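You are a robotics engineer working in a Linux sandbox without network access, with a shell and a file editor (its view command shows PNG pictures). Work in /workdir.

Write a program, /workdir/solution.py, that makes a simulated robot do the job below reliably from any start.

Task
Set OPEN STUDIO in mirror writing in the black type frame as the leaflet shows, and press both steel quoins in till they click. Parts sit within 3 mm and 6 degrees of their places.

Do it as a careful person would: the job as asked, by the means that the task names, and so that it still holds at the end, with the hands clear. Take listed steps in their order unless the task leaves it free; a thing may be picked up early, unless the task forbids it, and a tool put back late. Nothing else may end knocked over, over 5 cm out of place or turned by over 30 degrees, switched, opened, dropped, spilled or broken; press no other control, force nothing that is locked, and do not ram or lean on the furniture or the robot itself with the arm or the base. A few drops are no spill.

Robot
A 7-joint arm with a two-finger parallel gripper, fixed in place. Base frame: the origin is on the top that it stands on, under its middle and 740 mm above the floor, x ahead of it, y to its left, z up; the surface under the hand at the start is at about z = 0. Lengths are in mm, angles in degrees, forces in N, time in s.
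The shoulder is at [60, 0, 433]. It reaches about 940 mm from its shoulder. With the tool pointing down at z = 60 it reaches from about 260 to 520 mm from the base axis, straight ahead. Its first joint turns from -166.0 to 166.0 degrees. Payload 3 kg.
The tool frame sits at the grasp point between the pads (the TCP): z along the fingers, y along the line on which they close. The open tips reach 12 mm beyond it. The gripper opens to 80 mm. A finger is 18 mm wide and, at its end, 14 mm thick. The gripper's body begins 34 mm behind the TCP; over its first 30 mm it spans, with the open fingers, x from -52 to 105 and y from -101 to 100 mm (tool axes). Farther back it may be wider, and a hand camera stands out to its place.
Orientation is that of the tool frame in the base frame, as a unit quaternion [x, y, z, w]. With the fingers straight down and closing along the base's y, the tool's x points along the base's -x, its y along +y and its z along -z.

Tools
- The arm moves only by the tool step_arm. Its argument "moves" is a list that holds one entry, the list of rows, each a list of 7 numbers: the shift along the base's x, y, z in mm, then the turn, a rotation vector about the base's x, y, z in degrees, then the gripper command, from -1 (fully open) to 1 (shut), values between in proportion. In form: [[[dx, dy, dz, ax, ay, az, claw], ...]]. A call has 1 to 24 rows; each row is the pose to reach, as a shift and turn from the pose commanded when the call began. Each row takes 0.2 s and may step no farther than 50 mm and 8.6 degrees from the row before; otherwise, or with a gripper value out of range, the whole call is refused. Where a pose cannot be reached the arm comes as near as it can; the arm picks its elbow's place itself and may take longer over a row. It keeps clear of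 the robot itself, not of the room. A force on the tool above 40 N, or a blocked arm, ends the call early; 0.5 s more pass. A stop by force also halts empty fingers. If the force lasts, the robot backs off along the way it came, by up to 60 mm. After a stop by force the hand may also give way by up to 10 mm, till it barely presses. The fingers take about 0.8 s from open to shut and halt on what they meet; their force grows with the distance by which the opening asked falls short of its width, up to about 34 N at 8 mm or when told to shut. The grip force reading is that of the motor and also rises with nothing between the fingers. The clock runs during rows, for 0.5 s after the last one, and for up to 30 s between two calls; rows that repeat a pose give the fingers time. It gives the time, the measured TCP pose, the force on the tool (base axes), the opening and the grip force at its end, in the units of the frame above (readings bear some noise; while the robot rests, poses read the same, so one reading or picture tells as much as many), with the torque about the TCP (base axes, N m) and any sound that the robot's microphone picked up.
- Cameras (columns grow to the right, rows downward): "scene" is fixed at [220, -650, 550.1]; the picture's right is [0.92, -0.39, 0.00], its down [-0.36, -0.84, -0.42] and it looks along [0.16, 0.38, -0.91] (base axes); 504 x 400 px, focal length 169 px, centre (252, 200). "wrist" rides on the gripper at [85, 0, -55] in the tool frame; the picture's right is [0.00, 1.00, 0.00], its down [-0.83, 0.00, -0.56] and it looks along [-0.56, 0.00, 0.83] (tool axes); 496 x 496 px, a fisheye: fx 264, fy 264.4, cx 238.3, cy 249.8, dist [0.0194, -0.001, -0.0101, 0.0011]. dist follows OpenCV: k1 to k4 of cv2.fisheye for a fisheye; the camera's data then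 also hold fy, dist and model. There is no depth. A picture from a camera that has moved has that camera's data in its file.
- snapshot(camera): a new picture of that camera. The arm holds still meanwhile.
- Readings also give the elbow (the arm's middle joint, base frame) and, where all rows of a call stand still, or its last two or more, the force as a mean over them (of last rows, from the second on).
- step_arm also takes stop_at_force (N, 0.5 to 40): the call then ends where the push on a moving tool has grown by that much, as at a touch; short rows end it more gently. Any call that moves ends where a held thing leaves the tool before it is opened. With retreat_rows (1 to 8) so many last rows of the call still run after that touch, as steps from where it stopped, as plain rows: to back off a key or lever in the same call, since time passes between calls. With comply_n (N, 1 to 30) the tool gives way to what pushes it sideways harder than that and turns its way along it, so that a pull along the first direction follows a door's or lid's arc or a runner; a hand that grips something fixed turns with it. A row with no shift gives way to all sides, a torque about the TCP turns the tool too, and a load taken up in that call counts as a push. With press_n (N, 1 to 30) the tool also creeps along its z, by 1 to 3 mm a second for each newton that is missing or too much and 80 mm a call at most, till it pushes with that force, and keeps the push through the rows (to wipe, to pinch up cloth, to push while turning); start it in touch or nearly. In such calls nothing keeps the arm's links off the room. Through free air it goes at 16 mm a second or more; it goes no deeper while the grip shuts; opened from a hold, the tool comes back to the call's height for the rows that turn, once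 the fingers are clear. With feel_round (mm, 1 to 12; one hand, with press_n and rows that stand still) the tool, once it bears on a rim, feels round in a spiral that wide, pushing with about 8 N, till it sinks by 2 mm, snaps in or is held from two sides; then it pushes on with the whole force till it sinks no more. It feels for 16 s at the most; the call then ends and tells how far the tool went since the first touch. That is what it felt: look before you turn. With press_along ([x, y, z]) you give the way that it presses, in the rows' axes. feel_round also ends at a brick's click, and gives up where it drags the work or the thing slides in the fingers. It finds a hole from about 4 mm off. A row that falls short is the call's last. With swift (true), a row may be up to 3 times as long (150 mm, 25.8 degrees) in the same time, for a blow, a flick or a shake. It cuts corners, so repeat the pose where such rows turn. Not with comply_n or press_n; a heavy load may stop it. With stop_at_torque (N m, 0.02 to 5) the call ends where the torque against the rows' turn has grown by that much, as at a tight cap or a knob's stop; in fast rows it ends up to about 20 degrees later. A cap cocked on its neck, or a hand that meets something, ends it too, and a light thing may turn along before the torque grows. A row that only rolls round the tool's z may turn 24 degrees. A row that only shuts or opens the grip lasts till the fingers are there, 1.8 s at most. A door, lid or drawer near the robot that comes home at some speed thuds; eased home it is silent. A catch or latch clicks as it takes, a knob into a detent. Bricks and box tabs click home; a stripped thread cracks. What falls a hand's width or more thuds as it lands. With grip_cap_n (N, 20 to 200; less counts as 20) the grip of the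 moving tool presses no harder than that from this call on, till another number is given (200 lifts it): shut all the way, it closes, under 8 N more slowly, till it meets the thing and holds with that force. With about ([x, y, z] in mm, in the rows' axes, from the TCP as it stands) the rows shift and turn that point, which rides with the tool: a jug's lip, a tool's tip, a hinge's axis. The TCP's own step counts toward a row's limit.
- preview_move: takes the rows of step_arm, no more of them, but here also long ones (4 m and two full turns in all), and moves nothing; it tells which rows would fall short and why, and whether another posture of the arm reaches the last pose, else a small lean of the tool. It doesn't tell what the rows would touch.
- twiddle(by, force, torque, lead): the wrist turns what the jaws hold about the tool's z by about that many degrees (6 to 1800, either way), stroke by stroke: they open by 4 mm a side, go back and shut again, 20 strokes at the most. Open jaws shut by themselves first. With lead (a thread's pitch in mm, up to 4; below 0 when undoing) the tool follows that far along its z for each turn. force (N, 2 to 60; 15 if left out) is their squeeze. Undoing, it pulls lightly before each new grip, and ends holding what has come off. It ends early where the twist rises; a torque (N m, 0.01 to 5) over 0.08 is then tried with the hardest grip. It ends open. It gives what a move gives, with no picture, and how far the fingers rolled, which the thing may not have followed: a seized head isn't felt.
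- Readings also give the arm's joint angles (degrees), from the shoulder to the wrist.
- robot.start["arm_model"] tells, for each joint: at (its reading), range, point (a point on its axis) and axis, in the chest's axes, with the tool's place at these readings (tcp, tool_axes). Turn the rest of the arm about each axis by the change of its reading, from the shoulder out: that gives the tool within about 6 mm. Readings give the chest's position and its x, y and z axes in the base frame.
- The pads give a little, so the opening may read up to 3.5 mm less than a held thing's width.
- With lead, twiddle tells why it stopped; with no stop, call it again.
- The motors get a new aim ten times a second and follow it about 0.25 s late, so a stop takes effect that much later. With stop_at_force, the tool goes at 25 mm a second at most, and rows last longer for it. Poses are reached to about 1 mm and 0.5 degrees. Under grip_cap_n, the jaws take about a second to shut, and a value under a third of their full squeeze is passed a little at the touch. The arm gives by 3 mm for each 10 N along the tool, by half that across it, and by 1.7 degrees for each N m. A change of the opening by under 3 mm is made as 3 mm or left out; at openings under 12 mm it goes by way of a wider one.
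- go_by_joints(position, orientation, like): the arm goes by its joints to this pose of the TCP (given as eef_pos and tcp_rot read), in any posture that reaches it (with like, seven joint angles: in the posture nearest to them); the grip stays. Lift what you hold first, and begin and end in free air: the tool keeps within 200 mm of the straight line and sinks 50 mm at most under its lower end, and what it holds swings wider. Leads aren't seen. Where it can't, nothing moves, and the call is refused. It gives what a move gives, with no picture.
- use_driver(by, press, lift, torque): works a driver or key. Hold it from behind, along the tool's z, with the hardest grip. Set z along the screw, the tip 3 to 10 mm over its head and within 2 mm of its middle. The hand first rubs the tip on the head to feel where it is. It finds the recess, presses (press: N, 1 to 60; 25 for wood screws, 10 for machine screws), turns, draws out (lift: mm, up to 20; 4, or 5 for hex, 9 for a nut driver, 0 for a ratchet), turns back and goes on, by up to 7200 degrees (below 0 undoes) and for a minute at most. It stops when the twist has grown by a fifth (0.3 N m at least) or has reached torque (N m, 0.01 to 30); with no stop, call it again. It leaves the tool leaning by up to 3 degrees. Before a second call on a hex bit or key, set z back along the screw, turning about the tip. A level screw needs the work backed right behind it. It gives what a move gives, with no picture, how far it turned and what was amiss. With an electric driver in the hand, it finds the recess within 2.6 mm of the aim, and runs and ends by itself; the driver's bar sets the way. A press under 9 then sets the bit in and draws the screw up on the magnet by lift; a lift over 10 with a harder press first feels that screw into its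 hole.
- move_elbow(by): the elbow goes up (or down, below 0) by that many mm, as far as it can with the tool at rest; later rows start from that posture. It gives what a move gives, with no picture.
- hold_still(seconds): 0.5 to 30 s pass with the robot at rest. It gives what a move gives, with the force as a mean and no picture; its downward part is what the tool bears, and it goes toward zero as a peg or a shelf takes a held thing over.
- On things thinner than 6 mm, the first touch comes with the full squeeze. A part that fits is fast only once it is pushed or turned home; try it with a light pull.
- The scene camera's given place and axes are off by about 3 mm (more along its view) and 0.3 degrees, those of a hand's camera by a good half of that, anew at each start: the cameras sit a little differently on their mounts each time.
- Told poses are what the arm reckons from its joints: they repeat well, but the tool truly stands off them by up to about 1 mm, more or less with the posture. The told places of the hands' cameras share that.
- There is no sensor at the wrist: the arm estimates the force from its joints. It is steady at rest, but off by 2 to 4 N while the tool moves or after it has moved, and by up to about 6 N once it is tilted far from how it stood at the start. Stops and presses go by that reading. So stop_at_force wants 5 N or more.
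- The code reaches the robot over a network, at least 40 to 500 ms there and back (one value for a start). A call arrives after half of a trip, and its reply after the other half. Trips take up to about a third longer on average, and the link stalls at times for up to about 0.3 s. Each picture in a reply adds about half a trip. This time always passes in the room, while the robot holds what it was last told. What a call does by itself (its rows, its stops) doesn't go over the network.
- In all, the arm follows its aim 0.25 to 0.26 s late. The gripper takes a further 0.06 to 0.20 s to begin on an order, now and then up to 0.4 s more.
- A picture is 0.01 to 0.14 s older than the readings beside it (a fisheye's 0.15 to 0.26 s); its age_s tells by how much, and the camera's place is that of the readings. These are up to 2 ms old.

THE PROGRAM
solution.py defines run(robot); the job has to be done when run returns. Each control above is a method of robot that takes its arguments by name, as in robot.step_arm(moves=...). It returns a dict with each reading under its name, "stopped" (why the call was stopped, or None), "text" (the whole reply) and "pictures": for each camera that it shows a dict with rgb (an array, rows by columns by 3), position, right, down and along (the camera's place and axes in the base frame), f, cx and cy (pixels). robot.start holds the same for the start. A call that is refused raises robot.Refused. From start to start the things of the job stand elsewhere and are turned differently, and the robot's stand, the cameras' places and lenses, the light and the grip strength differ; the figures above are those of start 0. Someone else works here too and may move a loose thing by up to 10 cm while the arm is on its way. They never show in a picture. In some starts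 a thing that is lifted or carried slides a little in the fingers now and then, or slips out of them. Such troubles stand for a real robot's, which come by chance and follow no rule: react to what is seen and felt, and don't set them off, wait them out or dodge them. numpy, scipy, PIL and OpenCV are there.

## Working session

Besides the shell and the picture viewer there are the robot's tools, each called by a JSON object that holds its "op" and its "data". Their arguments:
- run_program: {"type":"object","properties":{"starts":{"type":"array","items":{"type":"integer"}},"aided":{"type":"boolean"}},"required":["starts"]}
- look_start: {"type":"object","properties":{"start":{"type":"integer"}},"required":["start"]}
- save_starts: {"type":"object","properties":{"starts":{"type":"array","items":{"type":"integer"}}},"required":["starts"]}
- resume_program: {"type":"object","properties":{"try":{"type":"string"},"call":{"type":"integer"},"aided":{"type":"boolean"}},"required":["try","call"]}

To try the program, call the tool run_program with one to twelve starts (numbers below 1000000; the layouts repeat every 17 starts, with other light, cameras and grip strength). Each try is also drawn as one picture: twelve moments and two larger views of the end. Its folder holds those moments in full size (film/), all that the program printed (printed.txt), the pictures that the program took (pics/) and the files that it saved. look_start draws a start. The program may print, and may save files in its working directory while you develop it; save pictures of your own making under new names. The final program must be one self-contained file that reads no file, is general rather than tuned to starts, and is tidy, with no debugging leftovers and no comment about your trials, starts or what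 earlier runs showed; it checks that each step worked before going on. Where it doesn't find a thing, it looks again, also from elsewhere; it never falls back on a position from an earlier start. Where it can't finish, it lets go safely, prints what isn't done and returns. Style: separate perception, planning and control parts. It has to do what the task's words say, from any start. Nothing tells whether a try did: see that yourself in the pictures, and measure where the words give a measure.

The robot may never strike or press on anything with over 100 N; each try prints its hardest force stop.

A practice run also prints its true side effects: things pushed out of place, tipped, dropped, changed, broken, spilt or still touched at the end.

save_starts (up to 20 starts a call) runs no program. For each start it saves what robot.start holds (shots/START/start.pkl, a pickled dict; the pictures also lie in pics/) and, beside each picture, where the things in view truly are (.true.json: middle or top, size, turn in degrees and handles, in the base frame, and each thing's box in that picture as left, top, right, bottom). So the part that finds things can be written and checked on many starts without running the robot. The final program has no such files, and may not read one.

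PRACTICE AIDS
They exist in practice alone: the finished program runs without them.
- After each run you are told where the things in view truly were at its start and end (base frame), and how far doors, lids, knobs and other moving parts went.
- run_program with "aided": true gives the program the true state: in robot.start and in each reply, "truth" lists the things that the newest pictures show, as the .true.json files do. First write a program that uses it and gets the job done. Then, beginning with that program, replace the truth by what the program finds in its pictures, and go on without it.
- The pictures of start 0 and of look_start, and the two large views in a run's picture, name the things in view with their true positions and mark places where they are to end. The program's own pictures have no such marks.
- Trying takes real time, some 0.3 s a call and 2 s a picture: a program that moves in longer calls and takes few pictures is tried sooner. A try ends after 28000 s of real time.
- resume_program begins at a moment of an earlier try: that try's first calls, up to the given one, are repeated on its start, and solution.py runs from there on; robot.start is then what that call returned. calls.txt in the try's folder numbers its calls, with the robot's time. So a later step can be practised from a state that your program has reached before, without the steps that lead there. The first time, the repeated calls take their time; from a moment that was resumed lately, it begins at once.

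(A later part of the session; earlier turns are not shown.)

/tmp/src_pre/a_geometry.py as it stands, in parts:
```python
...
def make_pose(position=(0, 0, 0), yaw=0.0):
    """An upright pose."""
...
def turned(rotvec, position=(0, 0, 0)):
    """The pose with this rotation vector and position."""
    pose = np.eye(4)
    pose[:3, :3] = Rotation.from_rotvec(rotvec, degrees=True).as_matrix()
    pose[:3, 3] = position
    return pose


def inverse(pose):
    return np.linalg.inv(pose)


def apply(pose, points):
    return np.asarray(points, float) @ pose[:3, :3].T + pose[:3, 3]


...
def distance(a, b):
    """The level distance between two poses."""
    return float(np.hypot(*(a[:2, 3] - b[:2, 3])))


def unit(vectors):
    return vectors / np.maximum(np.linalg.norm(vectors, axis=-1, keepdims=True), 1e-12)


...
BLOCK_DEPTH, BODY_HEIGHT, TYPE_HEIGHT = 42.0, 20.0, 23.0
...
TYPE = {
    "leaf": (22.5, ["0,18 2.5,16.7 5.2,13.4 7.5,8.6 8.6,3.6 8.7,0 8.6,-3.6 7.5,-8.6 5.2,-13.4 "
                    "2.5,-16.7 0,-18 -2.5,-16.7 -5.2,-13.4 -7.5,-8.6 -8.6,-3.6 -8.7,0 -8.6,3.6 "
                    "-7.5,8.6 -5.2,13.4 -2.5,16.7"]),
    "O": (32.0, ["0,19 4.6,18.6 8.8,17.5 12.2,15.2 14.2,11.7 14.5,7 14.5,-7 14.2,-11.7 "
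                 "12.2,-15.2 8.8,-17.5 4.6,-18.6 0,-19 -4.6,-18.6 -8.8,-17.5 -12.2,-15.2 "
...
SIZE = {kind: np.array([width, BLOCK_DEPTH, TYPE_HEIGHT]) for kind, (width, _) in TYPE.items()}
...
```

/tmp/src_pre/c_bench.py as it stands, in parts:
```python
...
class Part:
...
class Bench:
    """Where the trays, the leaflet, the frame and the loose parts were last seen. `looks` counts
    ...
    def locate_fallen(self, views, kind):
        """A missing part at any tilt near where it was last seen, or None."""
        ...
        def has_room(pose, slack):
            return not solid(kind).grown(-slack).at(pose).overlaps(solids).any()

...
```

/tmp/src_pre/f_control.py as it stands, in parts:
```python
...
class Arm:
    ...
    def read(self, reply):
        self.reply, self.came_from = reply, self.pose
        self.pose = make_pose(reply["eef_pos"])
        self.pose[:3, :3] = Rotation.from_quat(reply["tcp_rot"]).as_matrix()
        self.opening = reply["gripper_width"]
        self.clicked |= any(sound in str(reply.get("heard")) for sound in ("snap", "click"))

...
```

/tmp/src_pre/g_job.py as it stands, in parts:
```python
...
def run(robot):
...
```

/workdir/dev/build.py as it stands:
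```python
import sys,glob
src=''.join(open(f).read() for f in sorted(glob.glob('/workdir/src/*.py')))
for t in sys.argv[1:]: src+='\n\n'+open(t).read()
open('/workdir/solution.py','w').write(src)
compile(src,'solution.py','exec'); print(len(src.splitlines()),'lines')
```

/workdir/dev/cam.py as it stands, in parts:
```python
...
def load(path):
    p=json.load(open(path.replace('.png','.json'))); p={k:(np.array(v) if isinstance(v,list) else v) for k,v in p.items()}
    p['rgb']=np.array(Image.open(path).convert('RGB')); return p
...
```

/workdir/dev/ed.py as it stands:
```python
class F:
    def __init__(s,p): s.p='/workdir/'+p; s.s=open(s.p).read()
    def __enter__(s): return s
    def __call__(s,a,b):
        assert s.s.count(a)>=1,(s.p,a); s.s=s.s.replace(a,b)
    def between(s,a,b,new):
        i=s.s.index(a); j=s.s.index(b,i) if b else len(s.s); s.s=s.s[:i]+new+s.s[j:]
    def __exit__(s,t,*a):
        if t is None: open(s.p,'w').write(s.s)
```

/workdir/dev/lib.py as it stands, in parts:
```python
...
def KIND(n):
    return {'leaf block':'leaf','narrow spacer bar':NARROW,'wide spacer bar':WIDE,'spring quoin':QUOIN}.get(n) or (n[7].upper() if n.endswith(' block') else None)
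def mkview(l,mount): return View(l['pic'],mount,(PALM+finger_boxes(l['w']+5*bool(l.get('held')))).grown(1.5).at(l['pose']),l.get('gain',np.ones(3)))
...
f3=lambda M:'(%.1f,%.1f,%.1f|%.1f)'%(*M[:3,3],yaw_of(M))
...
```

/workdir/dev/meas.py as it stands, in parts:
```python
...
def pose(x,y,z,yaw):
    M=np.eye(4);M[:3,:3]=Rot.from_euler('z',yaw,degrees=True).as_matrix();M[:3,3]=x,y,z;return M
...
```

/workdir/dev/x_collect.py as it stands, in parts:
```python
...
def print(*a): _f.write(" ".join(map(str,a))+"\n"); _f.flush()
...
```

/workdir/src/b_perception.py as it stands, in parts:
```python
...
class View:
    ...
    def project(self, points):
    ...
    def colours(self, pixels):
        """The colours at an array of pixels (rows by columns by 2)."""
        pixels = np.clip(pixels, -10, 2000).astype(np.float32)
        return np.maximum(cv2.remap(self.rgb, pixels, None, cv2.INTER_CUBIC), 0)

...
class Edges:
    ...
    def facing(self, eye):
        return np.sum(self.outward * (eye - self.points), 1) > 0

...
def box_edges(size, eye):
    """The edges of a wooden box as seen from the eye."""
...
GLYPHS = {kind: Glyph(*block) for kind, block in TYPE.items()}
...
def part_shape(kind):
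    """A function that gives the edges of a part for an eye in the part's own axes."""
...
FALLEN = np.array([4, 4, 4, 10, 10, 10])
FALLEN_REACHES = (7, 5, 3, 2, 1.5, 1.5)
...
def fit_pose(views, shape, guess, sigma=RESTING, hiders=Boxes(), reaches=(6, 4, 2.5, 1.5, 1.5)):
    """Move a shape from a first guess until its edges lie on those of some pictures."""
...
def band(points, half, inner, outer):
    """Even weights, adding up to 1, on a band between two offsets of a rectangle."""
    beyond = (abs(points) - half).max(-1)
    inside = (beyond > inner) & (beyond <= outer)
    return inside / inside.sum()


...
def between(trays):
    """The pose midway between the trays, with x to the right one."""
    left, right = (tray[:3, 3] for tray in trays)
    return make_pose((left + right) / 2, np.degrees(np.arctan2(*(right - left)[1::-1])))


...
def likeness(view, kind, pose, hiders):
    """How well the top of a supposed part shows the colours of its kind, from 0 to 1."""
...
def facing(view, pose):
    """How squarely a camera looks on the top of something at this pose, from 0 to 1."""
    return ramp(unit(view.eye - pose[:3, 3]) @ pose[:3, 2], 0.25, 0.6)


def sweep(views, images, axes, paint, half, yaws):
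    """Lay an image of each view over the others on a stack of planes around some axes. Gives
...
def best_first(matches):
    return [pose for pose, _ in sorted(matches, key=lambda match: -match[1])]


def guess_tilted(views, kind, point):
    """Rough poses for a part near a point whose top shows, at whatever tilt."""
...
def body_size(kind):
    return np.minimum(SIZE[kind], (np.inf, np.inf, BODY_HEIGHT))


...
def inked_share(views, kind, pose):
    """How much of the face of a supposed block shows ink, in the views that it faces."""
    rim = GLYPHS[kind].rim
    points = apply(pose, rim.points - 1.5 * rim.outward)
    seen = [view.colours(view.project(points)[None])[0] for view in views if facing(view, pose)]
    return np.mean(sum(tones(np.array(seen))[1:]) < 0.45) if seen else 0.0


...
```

```bash
cd /workdir; cat > /tmp/e2.py <<'EOF'
exec(open('/workdir/dev/ed.py').read())
with F('src/b_perception.py') as f:
    f("view.rgb @ (1, 0, -1) for view in views], body","view.rgb @ (0, 1, -1) for view in views], body")
    f("paint, half, yaws, 6, 14)","paint, half, yaws, 10, 14)")
    f.between('def inked_share','def fit_toppled','''def inked_share(views, kind, pose):
    """How much of the face of a supposed block looks like ink beside the wood of its body."""
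    rim = GLYPHS[kind].rim
    face = apply(pose, rim.points - 1.5 * rim.outward)
    body = apply(pose, [(0, 0, BODY_HEIGHT / 2)])
    reds = [view.colours(view.project(np.vstack([body, face]))[None])[0, :, 0]
            for view in views if facing(view, pose)]
    return np.mean([red[1:] < 0.4 * red[0] for red in reds]) if reds else 0.0


''')
EOF
python3 /tmp/e2.py
OMP_NUM_THREADS=1 python3 dev/f2.py 027_start221:{21,35,46,54,62,67} 027_start222:{36,47,58,67,78} 027_start227:{46,57,67,76,87} 027_start230:{26,41,56,75,90,37,52} | cut -c1-170
```

```text
027_start221:21 leaf leaf -119.0 0.6s 0.8s #2 s0.65 a0.66 k0.88 e4  y75 | #0 s0.65 a0.66 k0.88 e4  y76 | #13 s0.19 a0.23 k0.66 e10  y-138 | #9 s0.24 a0.24 k0.23 e19 X y-1
027_start221:35 P P -98.0 0.6s 0.8s #0 s0.66 a0.65 k1.00 e1  y-98 | #2 s0.09 a0.09 k0.00 e71  y68 | #4 s0.08 a0.08 k0.00 e73  y70 | #7 s0.09 a0.11 k0.00 e81  y127
027_start221:46 P P -98.0 0.6s 0.6s #0 s0.69 a0.70 k0.89 e1  y-98 | #10 s0.18 a0.18 k0.54 e6  y-136 | #4 s0.13 a0.13 k0.00 e85  y-106 | #8 s0.13 a0.13 k0.00 e86  y-112
027_start221:54 P P -98.0 0.6s 1.1s #9 s0.74 a0.75 k1.00 e1  y-99 | #0 s0.74 a0.75 k1.00 e1  y-99 | #1 s0.74 a0.75 k1.00 e1  y-99 | #4 s0.41 a0.40 k0.79 e11  y-169
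027_start221:62 P P -98.0 0.5s 0.7s #13 s0.70 a0.69 k0.86 e1  y-98 | #0 s0.69 a0.69 k0.86 e1  y-98 | #12 s0.21 a0.21 k0.59 e9  y121 | #14 s0.20 a0.21 k0.51 e6  y-14
027_start221:67 P P -98.0 0.6s 0.9s #0 s0.75 a0.74 k1.00 e1  y-99 | #3 s0.38 a0.37 k0.70 e10  y47 | #5 s0.14 a0.13 k0.62 e3  y-1 | #1 s0.23 a0.23 k0.18 e3  y0
027_start222:36 E E 10.0 0.5s 0.4s #10 s0.09 a0.09 k0.14 e98 X y-141 | #9 s0.12 a0.12 k0.03 e98  y48 | #3 s0.65 a0.65 k0.00 e3  y100 | #6 s0.65 a0.65 k0.00 e3  y100
027_start222:47 E E 10.0 0.5s 0.4s #16 s0.38 a0.38 k0.71 e15  y66 | #9 s0.11 a0.11 k0.11 e97 X y-146 | #17 s0.12 a0.16 k0.02 e97  y-80 | #1 s0.69 a0.69 k0.00 e3  y100
027_start222:58 E E 10.0 0.5s 0.3s #5 s0.76 a0.75 k0.88 e1  y10 | #1 s0.76 a0.75 k0.88 e1  y10 | #14 s0.38 a0.37 k0.49 e15  y-156
027_start222:67 E E 10.0 0.6s 0.3s #12 s0.39 a0.39 k0.78 e16  y0 | #3 s0.69 a0.69 k0.10 e3  y100 | #1 s0.69 a0.69 k0.10 e3  y100
027_start222:78 E E 10.0 0.6s 0.4s #3 s0.68 a0.68 k0.13 e3  y99 | #5 s0.68 a0.68 k0.13 e3  y99 | #11 s0.09 a0.09 k0.22 e96  y-34 | #12 s0.08 a0.08 k0.18 e98 X y153
027_start227:46 E E -13.0 0.5s 0.4s #0 s0.76 a0.76 k1.00 e1  y-44 | #1 s0.76 a0.76 k1.00 e1  y-42 | #8 s0.21 a0.21 k0.00 e112  y86 | #10 s0.15 a0.19 k0.00 e106 X y-64
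027_start227:57 E E -13.0 0.5s 0.3s #1 s0.77 a0.77 k1.00 e1  y-19 | #2 s0.77 a0.77 k1.00 e1  y-19 | #8 s0.17 a0.20 k0.00 e108 X y-77
027_start227:67 E E -13.0 0.5s 0.3s #0 s0.78 a0.77 k1.00 e1  y-33 | #1 s0.78 a0.77 k1.00 e1  y-32 | #10 s0.31 a0.33 k0.21 e15  y-21
027_start227:76 E E -13.0 0.6s 0.3s #0 s0.64 a0.63 k1.00 e1  y27 | #1 s0.64 a0.63 k1.00 e1  y28 | #7 s0.18 a0.19 k0.05 e106 X y-75
027_start227:87 E E -13.0 0.6s 0.3s #0 s0.73 a0.72 k1.00 e1  y-15 | #1 s0.72 a0.71 k1.00 e1  y-15 | #10 s0.31 a0.33 k0.24 e15 X y-1
027_start230:26 E E 16.0 0.5s 0.4s #9 s0.74 a0.74 k1.00 e1  y109 | #0 s0.74 a0.74 k1.00 e1  y106 | #19 s0.19 a0.21 k0.66 e22  y1 | #8 s0.10 a0.12 k0.00 e105  y-15
027_start230:41 E E 16.0 0.5s 0.8s #0 s0.75 a0.76 k1.00 e1  y114 | #8 s0.31 a0.31 k0.98 e3  y28 | #1 s0.39 a0.39 k0.47 e14  y119 | #3 s0.32 a0.32 k0.24 e18  y30
027_start230:56 E E 16.0 0.5s 0.7s #0 s0.79 a0.79 k0.99 e1  y155 | #6 s0.78 a0.78 k0.99 e1  y155 | #19 s0.78 a0.78 k0.99 e1  y153 | #2 s0.45 a0.44 k0.64 e16  y119
027_start230:75 E E 16.0 0.6s 0.7s #0 s0.77 a0.77 k0.94 e1  y-85 | #1 s0.46 a0.47 k0.41 e15  y-60 | #3 s0.30 a0.31 k0.40 e18  y-68 | #15 s0.19 a0.20 k0.28 e16 X y-158
027_start230:90 E E 16.0 0.6s 0.6s #10 s0.81 a0.81 k1.00 e1  y129 | #1 s0.81 a0.81 k1.00 e1  y128 | #2 s0.45 a0.44 k0.76 e14  y120 | #5 s0.32 a0.33 k0.63 e19  y26
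027_start230:37 O E 16.0 0.6s 0.5s #8 s0.67 a0.66 k0.76 e6 X y94 | #1 s0.51 a0.52 k0.51 e12 X y120 | #7 s0.25 a0.26 k0.41 e21 X y10 | #10 s0.10 a0.10 k0.04 e90  y55
027_start230:52 O E 16.0 0.6s 0.5s #0 s0.60 a0.59 k0.84 e6  y-120 | #3 s0.43 a0.44 k0.71 e12  y120 | #1 s0.43 a0.44 k0.71 e12  y120 | #15 s0.22 a0.22 k0.79 e3  y-80
```

```bash
cd /workdir; cat > /tmp/e3.py <<'EOF'
exec(open('/workdir/dev/ed.py').read())
with F('src/b_perception.py') as f:
    f.between('def body_size(kind)',None,'''def fit_tilted(views, kind, guess, hiders):
    """The fit of a part whose top shows, and how much it looks like its kind."""
    good = [view for view in views if facing(view, guess)]
    fit = fit_pose(good, part_shape(kind), guess, FALLEN, hiders, FALLEN_REACHES)
    return fit, max((likeness(view, kind, fit.pose, hiders) for view in good), default=0.0)


def guess_toppled(views, kind, point):
    """Rough poses for a block near a point that lies on a side or stands on an end, by the
    plain wooden face that is then on top."""
    images, guesses = [view.rgb @ (0, 1, -1) for view in views], []
    for up in (0, 1) if kind in TYPE else ():
        half = np.array([SIZE[kind][1 - up], BODY_HEIGHT]) / 2
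        lying = (make_pose((0, half[1], -SIZE[kind][up] / 2)) @ turned((90, 0, 0))
                 @ make_pose(yaw=90 * (1 - up)))
        tops = sweep(views, images, make_pose((*point[:2], 28)),
                     lambda p: band(p, half, -6, 0) - band(p, half, 0, 5), np.hypot(*half) + 7,
                     np.arange(0, 180, 10))
        turns = (0, 90) if np.ptp(half) < 3 else (0,)
        guesses += [(top @ make_pose(yaw=turn) @ lying, score)
                    for (top, score), turn in product(tops, turns)]
    return best_first(guesses)


def inked_share(views, kind, pose):
    """How much of the face of a supposed block looks like ink beside the wood of its body."""
    rim = GLYPHS[kind].rim
    points = apply(pose, np.vstack([(0, 0, BODY_HEIGHT / 2), rim.points - 1.5 * rim.outward]))
    reds = [view.colours(view.project(points)[None])[0, :, 0]
            for view in views if facing(view, pose)]
    return np.mean([red[1:] < 0.4 * red[0] for red in reds]) if reds else 0.0


def fit_toppled(views, kind, guess, hiders):
    """The fit of a block by its body, with its face on the inked side, and how inked that is."""
    size, middle = (*SIZE[kind][:2], BODY_HEIGHT), make_pose((0, 0, BODY_HEIGHT / 2))
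    fit = fit_pose(views, lambda eye: box_edges(size, eye), guess, FALLEN, hiders, FALLEN_REACHES)
    ways = [fit.pose @ middle @ turned(turn) @ inverse(middle)
            for turn in (np.zeros(3), *(180 * np.eye(3)))]
    fit.pose = max(ways, key=lambda pose: inked_share(views, kind, pose))
    return fit, inked_share(views, kind, fit.pose)
''')
with F('src/c_bench.py') as f:
    f.between('        finds, guesses = [], guess_fallen','        return max((part for part in finds','''        finds, point = [], self.last_seen[kind][:3, 3]
        for guesses, refine in ((guess_tilted(views, kind, point), fit_tilted),
                                (guess_toppled(views, kind, point), fit_toppled)):
            for guess in islice((guess for guess in guesses if has_room(guess, 6)), 30):
                fit, alike = refine(views, kind, guess, hiders)
                if fit.seen > 0.5 and has_room(fit.pose, 3):
                    finds.append(Part(kind, fit.pose, fit.support * alike))
''')
with F('src/g_job.py') as f:
    f('''            overrun = unit((arm.pose - arm.came_from)[:3, 3]) * min(45, distance(arm.pose, arm.came_from))
            part.pose, self.held = make_pose(-overrun) @ arm.pose @ inverse(self.hold), None
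''','''            way = (arm.pose - arm.came_from)[:3, 3]
            overrun = unit(way) * min(OVERRUN, np.hypot(*way[:2]))
            part.pose, self.held = make_pose(-overrun) @ arm.pose @ inverse(self.hold), None
''')
    f('''STEPS_PER_PLACE = 30
''','''OVERRUN = 45.0   # how far the arm goes on after a part has left the fingers
STEPS_PER_PLACE = 30
''')
EOF
python3 /tmp/e3.py
cat > dev/f3.py <<'EOF'
# f3.py run... -> locate_fallen on all logged searches
exec(open('/workdir/dev/lib.py').read())
for r in sys.argv[1:]:
    L=pickle.load(open(r+'/log.pkl','rb'))
    for s,l in enumerate(L):
        if 'fallen' not in l: continue
        kind,n,ls=l['fallen']
        t=min((t for t in l['truth'] if KIND(t['name'])==kind),key=lambda t:np.hypot(*(np.array(t['centre'])-ls[:3,3])[:2]),default=None)
        views=[mkview(x,x['mount']) for x in L[s-n+1:s+1]]
        B=l['bench']; b=Bench(B['trays'],B['leaflet'],B['frame']); b.parts=[Part(*p) for p in B['parts']]; b.last_seen[kind]=ls
        t0=time.time(); p=b.locate_fallen(views,kind)
        print(r[-12:],s,kind,t and t['tilt'],'%.0fs'%(time.time()-t0),p and 'q %.2f tilt %.0f err %.1f'%(p.quality,np.degrees(np.arccos(p.pose[2,2])),np.linalg.norm(apply(p.pose,(0,0,SIZE[kind][2]/2))-t['centre']) if t else -1),flush=True)
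EOF
(OMP_NUM_THREADS=1 python3 dev/f3.py runs/027_start221 runs/027_start222 > /tmp/a1 &  OMP_NUM_THREADS=1 python3 dev/f3.py runs/027_start227 runs/027_start230 > /tmp/a2; wait); cat /tmp/a1 /tmp/a2
```

```text
027_start221 21 leaf 90 14s q 0.76 tilt 91 err 1.3
027_start221 35 P 90 20s q 0.65 tilt 90 err 1.2
027_start221 46 P 90 19s q 0.62 tilt 89 err 1.2
027_start221 54 P 90 20s q 0.74 tilt 90 err 1.1
027_start221 62 P 90 18s q 0.60 tilt 89 err 1.4
027_start221 67 P 90 19s q 0.75 tilt 90 err 1.1
027_start222 19 O 0 12s q 0.80 tilt 0 err 1.3
027_start222 36 E 90 17s q 0.65 tilt 90 err 1.0
027_start222 47 E 90 18s q 0.41 tilt 90 err 1.0
027_start222 58 E 90 21s q 0.67 tilt 90 err 1.1
027_start222 67 E 90 21s None
027_start222 78 E 90 24s q 0.68 tilt 90 err 1.3
027_start227 24 O 23 15s q 0.83 tilt 23 err 1.9
027_start227 34 P 19 22s q 0.85 tilt 19 err 1.6
027_start227 46 E 90 19s q 0.76 tilt 90 err 1.0
027_start227 57 E 90 17s q 0.77 tilt 89 err 0.9
027_start227 67 E 90 18s q 0.78 tilt 89 err 0.9
027_start227 76 E 90 16s q 0.64 tilt 89 err 1.1
027_start227 87 E 90 18s q 0.73 tilt 89 err 1.2
027_start230 26 E 90 18s q 0.74 tilt 90 err 1.0
027_start230 37 O 0 14s None
027_start230 41 E 90 22s q 0.75 tilt 90 err 1.1
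027_start230 52 O 0 17s q 0.51 tilt 89 err 20.2
027_start230 56 E 90 24s q 0.78 tilt 90 err 1.4
027_start230 60 leaf 0 16s q 0.63 tilt 90 err 30.8
027_start230 71 O 0 15s None
027_start230 75 E 90 21s q 0.72 tilt 90 err 1.1
027_start230 86 O 0 16s q 0.46 tilt 89 err 20.0
027_start230 90 E 90 24s q 0.81 tilt 90 err 1.3
027_start230 94 leaf 0 15s q 0.61 tilt 90 err 30.7
```

```bash
cd /workdir; awk 'length>100{print FILENAME": "FNR}' src/*.py; python3 -m pyflakes solution.py 2>&1 | head; python3 dev/build.py dev/hooks.py dev/x_drop.py
```

```text
python3.13: No module named pyflakes
2221 lines
```

{"op": "run_program", "data": {"starts": [221,222,227,230,223,228], "aided": true}}

```text
start 221: the program ran to its end; ended at 965 s after 526 calls; force stops 0; side effects: none; picture: runs/028_start221/film.png
truly, at the start (base frame, mm): type frame middle [311.0, -456.0, 9.0], turned -89.0 degrees; leaf block middle [321.0, -280.0, 17.0], turned -90.0 degrees; letter o block middle [321.0, -200.0, 17.0], turned -91.0 degrees; letter p block middle [241.0, -201.0, 17.0], turned -94.0 degrees; letter e block middle [401.0, -280.0, 17.0], turned -86.0 degrees; letter n block middle [401.0, -200.0, 17.0], turned -95.0 degrees; leaf block middle [230.0, -640.0, 17.0], turned -90.0 degrees; letter s block middle [241.0, -281.0, 17.0], turned -86.0 degrees; letter t block middle [321.0, -120.0, 17.0], turned -94.0 degrees; letter u block middle [105.0, -710.0, 12.0], turned 114.0 degrees; letter d block middle [401.0, -120.0, 17.0], turned -89.0 degrees; letter i block middle [165.0, -210.0, 12.0], turned 157.0 degrees; letter o block middle [230.0, -760.0, 17.0], turned -91.0 degrees; narrow spacer bar middle [295.0, -705.0, 13.0], turned -90.0 degrees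; wide spacer bar middle [345.0, -705.0, 13.0], turned -90.0 degrees; spring quoin middle [400.0, -650.0, 14.0], turned -90.0 degrees
truly, at the end (base frame, mm): type frame middle [311.0, -456.0, 9.0], turned -89.0 degrees; leaf block middle [360.0, -524.0, 15.0], turned -89.0 degrees; letter o block middle [360.0, -497.0, 15.0], turned -89.0 degrees; letter p block middle [359.0, -468.0, 15.0], turned -89.0 degrees; letter e block middle [359.0, -444.0, 15.0], turned -89.0 degrees; letter n block middle [340.0, -418.0, 20.0], turned 174.0 degrees; letter s block middle [241.0, -281.0, 17.0], turned -86.0 degrees; letter t block middle [321.0, -120.0, 17.0], turned -94.0 degrees; letter u block middle [105.0, -710.0, 12.0], turned 114.0 degrees; letter d block middle [401.0, -120.0, 17.0], turned -89.0 degrees; letter i block middle [165.0, -210.0, 12.0], turned 157.0 degrees; spring quoin middle [400.0, -650.0, 14.0], turned -90.0 degrees; spring quoin middle [400.0, -740.0, 14.0], turned -90.0 degrees; letter tray middle [321.0, -195.0, 6.0], turned -90.0 degrees; fern print tea towel middle [564.0, -28.0, 29.0], its own corners [[456.0, 4.0, 1.0], [532.0, -92.0, 1.0], [599.0, -89.0, 1.0], [549.0, 62.0, 1.0]], 22% lying open; fern stamp box middle [315.0, 35.0, -173.0], turned -87.0 degrees
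Stopped: no N part was found.
Not done: N, leaf, narrow spacer, S, T, U, D, I, O, wide spacer, quoin, quoin

start 222: the program ran to its end; ended at 1178 s after 716 calls; force stops 0; side effects: none; picture: runs/028_start222/film.png
truly, at the start (base frame, mm): type frame middle [457.0, 306.0, 9.0], turned 61.0 degrees; leaf block middle [280.0, 315.0, 17.0], turned 0.0 degrees; letter o block middle [200.0, 315.0, 17.0], turned -1.0 degrees; letter p block middle [200.0, 235.0, 17.0], turned -4.0 degrees; letter e block middle [280.0, 395.0, 17.0], turned 4.0 degrees; letter n block middle [200.0, 395.0, 17.0], turned -5.0 degrees; leaf block middle [643.0, 233.0, 17.0], turned 1.0 degrees; letter s block middle [280.0, 235.0, 17.0], turned 4.0 degrees; letter t block middle [120.0, 315.0, 17.0], turned -4.0 degrees; letter u block middle [703.0, 234.0, 17.0], turned 2.0 degrees; letter d block middle [120.0, 395.0, 17.0], turned 1.0 degrees; letter i block middle [96.0, 254.0, 17.0], turned 55.0 degrees; letter o block middle [743.0, 142.0, 12.0], turned 101.0 degrees; narrow spacer bar middle [706.0, 299.0, 13.0], turned 1.0 degrees; wide spacer bar middle [705.0, 349.0, 13.0], turned 1.0 degrees; spring quoin middle [649.0, 403.0, 14.0], turned 1.0 degrees
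truly, at the end (base frame, mm): type frame middle [449.0, 262.0, 9.0], turned 63.0 degrees; leaf block middle [438.0, 345.0, 15.0], turned 63.0 degrees; letter o block middle [426.0, 320.0, 15.0], turned 63.0 degrees; letter p block middle [412.0, 295.0, 15.0], turned 63.0 degrees; letter e block middle [402.0, 274.0, 15.0], turned 63.0 degrees; letter n block middle [389.0, 249.0, 15.0], turned 63.0 degrees; leaf block middle [376.0, 224.0, 15.0], turned 63.0 degrees; letter s block middle [486.0, 317.0, 15.0], turned 63.0 degrees; letter t block middle [474.0, 295.0, 15.0], turned 63.0 degrees; letter u block middle [461.0, 271.0, 15.0], turned 63.0 degrees; letter d block middle [448.0, 245.0, 15.0], turned 63.0 degrees; letter i block middle [86.0, 256.0, 17.0], turned 53.0 degrees; letter o block middle [743.0, 142.0, 12.0], turned 101.0 degrees; narrow spacer bar middle [431.0, 272.0, 11.0], turned 63.0 degrees; wide spacer bar middle [705.0, 349.0, 13.0], turned 1.0 degrees; spring quoin middle [649.0, 403.0, 14.0], turned 1.0 degrees
Stopped: the I part could not be set: the I part cannot be reached.
Not done: I, O, wide spacer, quoin, quoin

start 227: the program ran to its end; ended at 1551 s after 917 calls; force stops 0; side effects: none; picture: runs/028_start227/film.png
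truly, at the start (base frame, mm): type frame middle [473.0, 308.0, 9.0], turned -79.0 degrees; leaf block middle [289.0, 330.0, 17.0], turned 3.0 degrees; letter o block middle [209.0, 325.0, 17.0], turned 2.0 degrees; letter p block middle [178.0, 265.0, 17.0], turned -15.0 degrees; letter e block middle [285.0, 409.0, 17.0], turned 7.0 degrees; letter n block middle [205.0, 405.0, 17.0], turned -2.0 degrees; leaf block middle [640.0, 230.0, 17.0], turned 0.0 degrees; letter s block middle [293.0, 250.0, 17.0], turned 7.0 degrees; letter t block middle [129.0, 321.0, 17.0], turned -1.0 degrees; letter u block middle [700.0, 230.0, 17.0], turned 1.0 degrees; letter d block middle [125.0, 401.0, 17.0], turned 4.0 degrees; letter i block middle [108.0, 233.0, 17.0], turned -81.0 degrees; letter o block middle [728.0, 120.0, 12.0], turned 72.0 degrees; narrow spacer bar middle [705.0, 295.0, 13.0], turned 0.0 degrees; wide spacer bar middle [705.0, 345.0, 13.0], turned 0.0 degrees; spring quoin middle [650.0, 400.0, 14.0], turned 0.0 degrees
truly, at the end (base frame, mm): type frame middle [473.0, 308.0, 9.0], turned -79.0 degrees; leaf block middle [532.0, 249.0, 15.0], turned -79.0 degrees; letter o block middle [527.0, 276.0, 15.0], turned -79.0 degrees; letter p block middle [522.0, 305.0, 15.0], turned -79.0 degrees; letter e block middle [518.0, 328.0, 15.0], turned -79.0 degrees; letter n block middle [513.0, 355.0, 15.0], turned -79.0 degrees; leaf block middle [507.0, 383.0, 15.0], turned 101.0 degrees; letter s block middle [479.0, 242.0, 15.0], turned -79.0 degrees; letter t block middle [474.0, 267.0, 15.0], turned -79.0 degrees; letter u block middle [469.0, 293.0, 15.0], turned -79.0 degrees; letter d block middle [464.0, 323.0, 15.0], turned -79.0 degrees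; letter i block middle [460.0, 344.0, 15.0], turned 101.0 degrees; letter o block middle [455.0, 367.0, 15.0], turned 101.0 degrees; narrow spacer bar middle [493.0, 312.0, 11.0], turned 101.0 degrees; wide spacer bar middle [579.0, 318.0, 26.0], turned 57.0 degrees; spring quoin middle [650.0, 400.0, 14.0], turned 0.0 degrees
Stopped: no wide spacer part was found.
Not done: leaf, O, wide spacer, quoin, quoin

start 230: the program ran to its end; ended at 2331 s after 1091 calls; force stops 0; side effects: none; picture: runs/028_start230/film.png
truly, at the start (base frame, mm): type frame middle [451.0, -36.0, 9.0], turned 49.0 degrees; leaf block middle [350.0, 96.0, 17.0], turned -45.0 degrees; letter o block middle [293.0, 152.0, 17.0], turned -46.0 degrees; letter p block middle [244.0, 83.0, 17.0], turned 176.0 degrees; letter e block middle [407.0, 152.0, 17.0], turned -41.0 degrees; letter n block middle [350.0, 209.0, 17.0], turned -50.0 degrees; leaf block middle [545.0, -219.0, 17.0], turned -45.0 degrees; letter s block middle [293.0, 39.0, 17.0], turned -41.0 degrees; letter t block middle [237.0, 209.0, 17.0], turned -49.0 degrees; letter u block middle [526.0, -339.0, 12.0], turned 21.0 degrees; letter d block middle [293.0, 265.0, 17.0], turned -44.0 degrees; letter i block middle [211.0, 140.0, 17.0], turned 26.0 degrees; letter o block middle [660.0, -307.0, 17.0], turned -97.0 degrees; narrow spacer bar middle [636.0, -219.0, 13.0], turned -45.0 degrees; wide spacer bar middle [672.0, -184.0, 13.0], turned -45.0 degrees; spring quoin middle [672.0, -106.0, 14.0], turned -45.0 degrees
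truly, at the end (base frame, mm): type frame middle [451.0, -36.0, 9.0], turned 49.0 degrees; leaf block middle [460.0, 47.0, 15.0], turned -131.0 degrees; letter o block middle [442.0, 26.0, 15.0], turned -131.0 degrees; letter p block middle [423.0, 4.0, 15.0], turned 49.0 degrees; letter e block middle [407.0, -13.0, 15.0], turned 49.0 degrees; letter n block middle [389.0, -34.0, 15.0], turned 49.0 degrees; leaf block middle [371.0, -56.0, 15.0], turned 49.0 degrees; letter s block middle [499.0, 10.0, 15.0], turned 49.0 degrees; letter t block middle [482.0, -10.0, 15.0], turned 49.0 degrees; letter u block middle [465.0, -30.0, 15.0], turned 49.0 degrees; letter d block middle [445.0, -52.0, 15.0], turned 49.0 degrees; letter i block middle [431.0, -69.0, 15.0], turned -131.0 degrees; letter o block middle [415.0, -87.0, 15.0], turned -131.0 degrees; narrow spacer bar middle [435.0, -23.0, 11.0], turned 49.0 degrees; wide spacer bar middle [489.0, -65.0, 18.0], turned 40.0 degrees; spring quoin middle [672.0, -106.0, 14.0], turned -45.0 degrees
Stopped: the wide spacer part could not be set: the wide spacer part cannot be reached.
Not done: wide spacer, quoin, quoin

start 223: the program ran to its end; ended at 1619 s after 913 calls; force stops 0; side effects: none; picture: runs/028_start223/film.png
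truly, at the start (base frame, mm): type frame middle [449.0, 274.0, 9.0], turned 97.0 degrees; leaf block middle [289.0, 322.0, 17.0], turned -3.0 degrees; letter o block middle [209.0, 326.0, 17.0], turned -4.0 degrees; letter p block middle [206.0, 246.0, 17.0], turned -6.0 degrees; letter e block middle [292.0, 402.0, 17.0], turned 1.0 degrees; letter n block middle [212.0, 406.0, 17.0], turned -7.0 degrees; leaf block middle [640.0, 221.0, 17.0], turned 2.0 degrees; letter s block middle [286.0, 243.0, 17.0], turned 2.0 degrees; letter t block middle [129.0, 329.0, 17.0], turned -7.0 degrees; letter u block middle [813.0, 248.0, 17.0], turned 43.0 degrees; letter d block middle [133.0, 409.0, 17.0], turned -1.0 degrees; letter i block middle [148.0, 260.0, 17.0], turned 144.0 degrees; letter o block middle [725.0, 127.0, 12.0], turned 70.0 degrees; narrow spacer bar middle [703.0, 288.0, 13.0], turned 2.0 degrees; wide spacer bar middle [701.0, 338.0, 13.0], turned 2.0 degrees; spring quoin middle [644.0, 391.0, 14.0], turned 2.0 degrees
truly, at the end (base frame, mm): type frame middle [449.0, 274.0, 9.0], turned 97.0 degrees; leaf block middle [393.0, 337.0, 15.0], turned -83.0 degrees; letter o block middle [397.0, 310.0, 15.0], turned -83.0 degrees; letter p block middle [400.0, 281.0, 15.0], turned 97.0 degrees; letter e block middle [403.0, 257.0, 15.0], turned 97.0 degrees; letter n block middle [406.0, 230.0, 15.0], turned 97.0 degrees; leaf block middle [410.0, 201.0, 15.0], turned -83.0 degrees; letter s block middle [286.0, 242.0, 17.0], turned 2.0 degrees; letter t block middle [129.0, 329.0, 17.0], turned -7.0 degrees; letter u block middle [813.0, 248.0, 17.0], turned 43.0 degrees; letter d block middle [132.0, 409.0, 17.0], turned -1.0 degrees;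 letter i block middle [147.0, 260.0, 17.0], turned 144.0 degrees; letter o block middle [725.0, 127.0, 12.0], turned 70.0 degrees; narrow spacer bar middle [486.0, 286.0, 16.0], turned 84.0 degrees; wide spacer bar middle [701.0, 338.0, 13.0], turned 2.0 degrees; spring quoin middle [644.0, 391.0, 14.0], turned 2.0 degrees
Stopped: no narrow spacer part was found.
Not done: narrow spacer, S, T, U, D, I, O, wide spacer, quoin, quoin

start 228: the program ran to its end; ended at 1385 s after 870 calls; force stops 0; side effects: none; picture: runs/028_start228/film.png
truly, at the start (base frame, mm): type frame middle [462.0, 342.0, 9.0], turned 0.0 degrees; leaf block middle [280.0, 315.0, 17.0], turned 0.0 degrees; letter o block middle [200.0, 315.0, 17.0], turned -1.0 degrees; letter p block middle [228.0, 251.0, 17.0], turned 40.0 degrees; letter e block middle [280.0, 395.0, 17.0], turned 4.0 degrees; letter n block middle [200.0, 395.0, 17.0], turned -5.0 degrees; leaf block middle [640.0, 230.0, 17.0], turned 0.0 degrees; letter s block middle [280.0, 235.0, 17.0], turned 4.0 degrees; letter t block middle [120.0, 315.0, 17.0], turned -4.0 degrees; letter u block middle [700.0, 230.0, 17.0], turned 1.0 degrees; letter d block middle [120.0, 395.0, 17.0], turned 1.0 degrees; letter i block middle [120.0, 235.0, 17.0], turned -5.0 degrees; letter o block middle [747.0, 134.0, 12.0], turned 112.0 degrees; narrow spacer bar middle [705.0, 295.0, 13.0], turned 0.0 degrees; wide spacer bar middle [705.0, 345.0, 13.0], turned 0.0 degrees; spring quoin middle [650.0, 400.0, 14.0], turned 0.0 degrees
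truly, at the end (base frame, mm): type frame middle [462.0, 342.0, 9.0], turned 0.0 degrees; leaf block middle [530.0, 390.0, 15.0], turned 0.0 degrees; letter o block middle [503.0, 390.0, 15.0], turned 0.0 degrees; letter p block middle [474.0, 390.0, 15.0], turned 0.0 degrees; letter e block middle [450.0, 390.0, 15.0], turned 0.0 degrees; letter n block middle [423.0, 390.0, 15.0], turned 0.0 degrees; leaf block middle [394.0, 389.0, 15.0], turned 0.0 degrees; letter s block middle [528.0, 336.0, 15.0], turned 0.0 degrees; letter t block middle [502.0, 336.0, 15.0], turned 1.0 degrees; letter u block middle [608.0, 285.0, 21.0], turned 180.0 degrees; letter d block middle [120.0, 395.0, 17.0], turned 1.0 degrees; letter o block middle [747.0, 134.0, 12.0], turned 112.0 degrees; narrow spacer bar middle [462.0, 363.0, 11.0], turned 0.0 degrees; wide spacer bar middle [705.0, 348.0, 13.0], turned -1.0 degrees; spring quoin middle [650.0, 400.0, 14.0], turned 0.0 degrees; spring quoin middle [740.0, 400.0, 14.0], turned 0.0 degrees
Stopped: no U part was found.
Not done: U, D, I, O, wide spacer, quoin, quoin
```

```bash
cd /workdir; cp solution.py /tmp/sol_drop.py; python3 dev/build.py; for r in runs/028_*; do echo "== $r"; grep -h -E "DROP|FALLEN|RESCUE|CRASH" $r/dev.txt | cut -c1-170 | awk '{k=$1" "$2; if(k==p && $1=="FALLEN" && $0~/None/){n++; if(n>1) next} else n=0; p=k; print}' | head -40; done
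```

```text
2103 lines
== runs/028_start221
DROP O (329.6,-321.4,42.2|89.5)
FALLEN O 4 snap 22 ('(326.5,-336.9,16.2|66.9,-70.5,67.1)', 'tilt 90 q 0.79') TRUE [('letter o ', [326.0, -349.0, 16.0], 90)]
   RESCUE lean rel 40 world 50 axis 1
DROP P (307.4,-375.5,41.8|-90.6)
FALLEN P 4 snap 32 ('(309.0,-394.5,15.9|75.2,65.2,-75.5)', 'tilt 90 q 0.78') TRUE [('letter p ', [307.0, -406.0, 16.0], 90)]
   RESCUE lean rel 45 world 45 axis 1
DROP E (379.6,-326.4,42.7|-87.2)
FALLEN E 4 snap 42 ('(380.1,-335.1,10.7|66.4,-70.3,66.9)', 'tilt 89 q 0.74') TRUE [('letter e ', [379.0, -347.0, 11.0], 90)]
   RESCUE lean rel 55 world 34 axis 1
DROP N (345.7,-388.7,41.4|-89.8)
FALLEN N 4 snap 53 ('(342.2,-406.0,20.0|77.5,63.2,-77.9)', 'tilt 90 q 0.72') TRUE [('letter n ', [340.0, -418.0, 20.0], 90)]
FALLEN N 4 snap 64 ('(342.4,-405.8,20.0|60.7,-74.3,61.0)', 'tilt 90 q 0.65') TRUE [('letter n ', [340.0, -418.0, 20.0], 90)]
FALLEN N 4 snap 72 ('(342.2,-406.1,20.0|77.4,63.4,-77.7)', 'tilt 90 q 0.73') TRUE [('letter n ', [340.0, -418.0, 20.0], 90)]
FALLEN N 4 snap 79 ('(342.4,-405.9,19.3|59.7,-73.5,61.7)', 'tilt 89 q 0.61') TRUE [('letter n ', [340.0, -418.0, 20.0], 90)]
FALLEN N 4 snap 85 ('(341.9,-406.0,20.1|61.2,-74.3,60.8)', 'tilt 90 q 0.68') TRUE [('letter n ', [340.0, -418.0, 20.0], 90)]
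== runs/028_start222
DROP leaf (416.4,328.6,41.4|47.2)
FALLEN leaf 4 snap 18 ('(431.4,316.0,23.6|81.8,44.4,44.2)', 'tilt 90 q 0.87') TRUE [('leaf bloc', [441.0, 311.0, 24.0], 90)]
   RESCUE lean rel 45 world 45 axis 0
DROP P (346.2,259.2,43.4|25.1)
FALLEN P 4 snap 32 ('(345.7,255.2,13.5|-22.7,-26.4,20.8)', 'tilt 35 q 0.76') TRUE [('letter p ', [340.0, 260.0, 23.0], 35)]
   RESCUE lean rel -15 world 28 axis 1
FALLEN P 4 snap 36 ('(328.3,235.8,28.9|-75.6,65.2,77.0)', 'tilt 90 q 0.42') TRUE [('letter p ', [334.0, 250.0, 21.0], 90)]
   RESCUE lean rel 40 world 50 axis 1
FALLEN P 4 snap 40 ('(329.1,234.4,20.7|-89.5,-7.8,8.5)', 'tilt 90 q 0.76') TRUE [('letter p ', [327.0, 247.0, 21.0], 90)]
   RESCUE lean rel 45 world 45 axis 0
DROP T (465.5,285.3,41.3|56.3)
FALLEN T 4 snap 73 ('(464.1,275.4,11.5|22.6,10.0,44.5)', 'tilt 24 q 0.87') TRUE [('letter t ', [468.0, 274.0, 22.0], 24)]
   RESCUE lean rel -5 world 19 axis 0
DROP U (589.8,245.1,42.2|32.0)
FALLEN U 4 snap 83 ('(573.7,232.9,14.5|28.7,-86.0,28.5)', 'tilt 89 q 0.84') TRUE [('letter u ', [564.0, 227.0, 15.0], 90)]
   RESCUE lean rel 50 world 39 axis 1
== runs/028_start223
DROP P (399.2,273.9,43.3|82.1)
FALLEN P 4 snap 21 ('(396.1,271.2,11.2|19.5,14.7,75.7)', 'tilt 23 q 0.83') TRUE [('letter p ', [401.0, 270.0, 22.0], 22)]
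   RESCUE lean rel -0 world 23 axis 1
DROP E (331.2,353.0,42.5|30.7)
FALLEN E 4 snap 31 ('(335.8,358.2,8.4|0.0,36.5,-4.3)', 'tilt 37 q 0.82') TRUE [('letter e ', [344.0, 358.0, 18.0], 37)]
   RESCUE lean rel -30 world 7 axis 1
DROP N (333.1,304.1,42.2|52.2)
FALLEN N 4 snap 41 None TRUE [('letter n ', [336.0, 300.0, 21.0], 19)]
FALLEN N 4 snap 52 ('(331.4,300.2,11.2|11.3,16.2,63.1)', 'tilt 19 q 0.73') TRUE [('letter n ', [336.0, 300.0, 21.0], 19)]
   RESCUE lean rel -5 world 14 axis 0
DROP leaf (460.1,203.3,41.7|82.3)
FALLEN leaf 4 snap 62 ('(453.2,219.9,14.4|-94.0,-49.2,-92.9)', 'tilt 90 q 0.72') TRUE [('leaf bloc', [461.0, 229.0, 14.0], 90)]
   RESCUE lean rel 50 world 40 axis 1
FALLEN leaf 4 snap 66 ('(453.3,219.9,15.0|-94.6,-49.4,-92.8)', 'tilt 91 q 0.77') TRUE [('leaf bloc', [461.0, 229.0, 14.0], 90)]
   RESCUE lean rel 50 world 41 axis 1
FALLEN leaf 4 snap 74 ('(656.7,246.4,4.5|0.0,-0.5,-58.7)', 'tilt 0 q 0.71') TRUE []
FALLEN leaf 4 snap 79 ('(655.8,245.3,5.5|-0.2,0.6,-58.9)', 'tilt 1 q 0.74') TRUE []
DROP narrow spacer (496.0,277.0,41.6|82.3)
FALLEN narrow spacer 4 snap 88 ('(487.9,286.4,10.1|-13.7,-20.1,81.8)', 'tilt 22 q 0.54') TRUE [('narrow sp', [485.0, 286.0, 16.0], 89)]
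FALLEN narrow spacer 4 snap 99 None TRUE [('narrow sp', [485.0, 286.0, 16.0], 89)]
FALLEN narrow spacer 4 snap 110 ('(481.2,286.8,9.6|23.2,12.0,83.7)', 'tilt 24 q 0.48') TRUE [('narrow sp', [485.0, 286.0, 16.0], 89)]
   RESCUE lean rel -0 world 24 axis 1
FALLEN narrow spacer 4 snap 114 None TRUE [('narrow sp', [486.0, 286.0, 16.0], 89)]
FALLEN narrow spacer 4 snap 123 None TRUE [('narrow sp', [486.0, 286.0, 16.0], 89)]
== runs/028_start227
DROP leaf (329.1,314.2,42.4|-12.3)
FALLEN leaf 4 snap 20 ('(324.9,314.5,10.6|-0.6,-29.6,-1.6)', 'tilt 30 q 0.85') TRUE [('leaf bloc', [319.0, 316.0, 20.0], 29)]
   RESCUE lean rel -25 world 5 axis 1
DROP narrow spacer (670.9,295.1,43.0|14.2)
FALLEN narrow spacer 4 snap 52 ('(670.1,294.2,8.9|1.1,2.5,14.7)', 'tilt 3 q 0.77') TRUE []
   RESCUE lean rel -0 world 3 axis 1
DROP S (432.2,242.8,41.4|-65.0)
FALLEN S 4 snap 62 ('(441.6,251.2,5.4|-5.3,0.7,-18.5)', 'tilt 5 q 0.79') TRUE [('letter s ', [442.0, 253.0, 17.0], 5)]
   RESCUE lean rel -0 world 5 axis 1
DROP wide spacer (571.2,322.3,42.3|-129.7)
FALLEN wide spacer 4 snap 95 None TRUE [('wide spac', [579.0, 318.0, 26.0], 13)]
FALLEN wide spacer 4 snap 106 None TRUE [('wide spac', [579.0, 318.0, 26.0], 13)]
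FALLEN leaf 4 snap 110 None TRUE [('wide spac', [579.0, 318.0, 26.0], 13)]
FALLEN wide spacer 4 snap 121 None TRUE [('wide spac', [579.0, 318.0, 26.0], 13)]
FALLEN leaf 4 snap 125 ('(532.6,249.4,3.1|1.3,1.6,-78.3)', 'tilt 2 q 0.55') TRUE [('wide spac', [579.0, 318.0, 26.0], 13)]
FALLEN wide spacer 4 snap 133 None TRUE [('wide spac', [579.0, 318.0, 26.0], 13)]
FALLEN wide spacer 4 snap 144 None TRUE [('wide spac', [579.0, 318.0, 26.0], 13)]
FALLEN leaf 4 snap 148 None TRUE [('wide spac', [579.0, 318.0, 26.0], 13)]
== runs/028_start228
DROP N (370.1,376.0,41.7|-0.6)
FALLEN N 4 snap 36 None TRUE [('letter n ', [370.0, 373.0, 29.0], 0)]
FALLEN N 4 snap 45 None TRUE [('letter n ', [370.0, 373.0, 29.0], 0)]
FALLEN N 4 snap 56 ('(370.8,373.3,17.8|0.3,0.1,-0.2)', 'tilt 0 q 0.65') TRUE [('letter n ', [370.0, 373.0, 29.0], 0)]
DROP narrow spacer (558.9,316.5,42.0|0.3)
FALLEN narrow spacer 4 snap 70 ('(560.5,318.1,16.8|-11.5,-0.3,-179.1)', 'tilt 7 q 0.81') TRUE [('narrow sp', [561.0, 318.0, 25.0], 7)]
   RESCUE lean rel -0 world 7 axis 1
DROP S (368.8,265.5,42.6|2.6)
FALLEN S 4 snap 80 ('(353.1,259.3,13.9|-6.0,-89.2,-5.9)', 'tilt 89 q 0.78') TRUE [('letter s ', [341.0, 260.0, 14.0], 90)]
   RESCUE lean rel 45 world 44 axis 1
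DROP T (333.1,330.6,42.2|-14.9)
FALLEN T 4 snap 92 ('(344.1,313.8,21.0|71.2,65.5,66.0)', 'tilt 90 q 0.77') TRUE [('letter t ', [355.0, 313.0, 21.0], 90)]
   RESCUE lean rel 50 world 40 axis 0
DROP U (563.7,282.5,42.0|0.5)
FALLEN U 4 snap 102 None TRUE [('letter u ', [608.0, 285.0, 21.0], 159)]
FALLEN U 4 snap 113 None TRUE [('letter u ', [608.0, 285.0, 21.0], 159)]
== runs/028_start230
DROP leaf (421.6,58.9,41.8|84.7)
FALLEN leaf 4 snap 14 ('(419.3,60.1,13.9|6.4,-40.1,-96.7)', 'tilt 36 q 0.80') TRUE [('leaf bloc', [413.0, 64.0, 23.0], 35)]
   RESCUE lean rel -30 world 18 axis 0
DROP P (412.6,0.5,41.5|64.0)
FALLEN P 4 snap 30 ('(409.2,-20.4,16.1|60.0,-73.9,60.0)', 'tilt 89 q 0.81') TRUE [('letter p ', [406.0, -32.0, 16.0], 90)]
   RESCUE lean rel 50 world 39 axis 1
DROP U (514.1,-265.0,38.8|28.0)
FALLEN U 4 snap 64 ('(508.9,-260.5,6.3|7.0,-23.4,35.8)', 'tilt 24 q 0.74') TRUE [('letter u ', [504.0, -264.0, 16.0], 24)]
   RESCUE lean rel -5 world 19 axis 1
DROP I (382.7,-10.4,41.9|-87.0)
FALLEN I 4 snap 80 ('(375.1,10.7,7.2|-44.6,-82.1,-44.7)', 'tilt 90 q 0.77') TRUE [('letter i ', [368.0, 20.0, 7.0], 90)]
   RESCUE lean rel 45 world 45 axis 1
FALLEN N 4 snap 89 ('(390.1,-33.7,3.5|-0.1,0.0,49.0)', 'tilt 0 q 0.65') TRUE []
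DROP O (535.2,-195.9,42.2|64.8)
FALLEN O 4 snap 94 ('(536.5,-195.4,9.1|9.1,1.8,64.6)', 'tilt 9 q 0.85') TRUE [('letter o ', [537.0, -197.0, 20.0], 9)]
   RESCUE lean rel -0 world 9 axis 0
DROP wide spacer (494.8,-69.5,41.3|-138.4)
FALLEN wide spacer 4 snap 104 None TRUE [('wide spac', [489.0, -65.0, 18.0], 5)]
FALLEN wide spacer 4 snap 119 None TRUE [('wide spac', [489.0, -65.0, 18.0], 5)]
```

```bash
cd /workdir; awk '/== place 11/{f=1} f' runs/028_start222/dev.txt | cut -c1-190 | head -70
```

```text
== place 11 I (-38.0,-5.9,3.0|0.0)
622  1007s approach F-15.5,-42.3,75.3 f 0.3,0.8,-2.9 w 68.2   
624  1010s go 124.1,281.5,77.4 f 0.6,0.9,-0.9 w 68.2   [61, 29, 10, 146, 8, 42, 9]
625  snap 93 approach/_approach
   FORGET I (96.7,253.3,5.3|54.6)
   discover missing []
   review 
TROUBLE the I part was not where it had been
627  1018s go 85.6,315.1,160.2 f -0.5,1.4,-2.9 w 68.2   [70, 5, 13, 169, -10, 6, 3]
628  snap 94 visit/search_at
   review 
   discover missing []
TROUBLE the I part cannot be reached
630  1024s go 85.6,315.1,160.1 f -0.5,1.3,-2.6 w 68.2   [70, 5, 13, 169, -10, 6, 3]
631  snap 95 visit/search_at
   review 
   discover missing []
TROUBLE the I part cannot be reached
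633  1030s go 85.6,315.1,160.1 f -0.5,1.3,-2.6 w 68.2   [70, 5, 13, 169, -10, 6, 3]
634  snap 96 visit/search_at
   review 
   discover missing []
TROUBLE the I part cannot be reached
636  1036s go 85.6,315.1,160.1 f -0.6,1.3,-2.4 w 68.2   [70, 5, 13, 169, -10, 6, 3]
637  snap 97 visit/search_at
   review 
   discover missing []
TROUBLE the I part cannot be reached
639  1042s go 85.6,315.1,160.1 f -0.4,1.2,-2.6 w 68.2   [70, 5, 13, 169, -10, 6, 3]
640  snap 98 visit/search_at
   review 
   discover missing []
TROUBLE the I part cannot be reached
642  1047s go 85.6,315.1,160.1 f -0.5,1.3,-2.7 w 68.2   [70, 5, 13, 169, -10, 6, 3]
643  snap 99 visit/search_at
   review 
   discover missing []
TROUBLE the I part cannot be reached
645  1053s go 85.6,315.1,160.1 f -0.4,1.3,-2.6 w 68.2   [70, 5, 13, 169, -10, 6, 3]
646  snap 100 visit/search_at
   review 
   discover missing []
TROUBLE the I part cannot be reached
648  1058s go 85.6,315.1,160.1 f -0.6,1.2,-2.8 w 68.2   [70, 5, 13, 169, -10, 6, 3]
649  snap 101 visit/search_at
   review 
   discover missing []
TROUBLE the I part cannot be reached
651  1064s go 85.6,315.1,160.1 f -0.5,1.2,-2.8 w 68.2   [70, 5, 13, 169, -10, 6, 3]
652  snap 102 visit/search_at
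   review 
   discover missing []
TROUBLE the I part cannot be reached
654  1069s go 85.6,315.1,160.1 f -0.5,1.3,-2.8 w 68.2   [70, 5, 13, 169, -10, 6, 3]
655  snap 103 visit/search_at
   review 
   discover missing []
TROUBLE the I part cannot be reached
657  1075s go 85.6,315.1,160.1 f -0.7,1.2,-2.8 w 68.2   [70, 5, 13, 169, -10, 6, 3]
658  snap 104 visit/search_at
   review 
   discover missing []
TROUBLE the I part cannot be reached
660  1080s go 85.6,315.2,160.1 f -0.6,1.1,-2.8 w 68.2   [70, 5, 13, 169, -10, 6, 3]
661  snap 105 visit/search_at
   review 
   discover missing []
TROUBLE the I part cannot be reached
663  1086s go 85.6,315.1,160.1 f -0.6,1.2,-2.8 w 68.2   [70, 5, 13, 169, -10, 6, 3]
664  snap 106 visit/search_at
```

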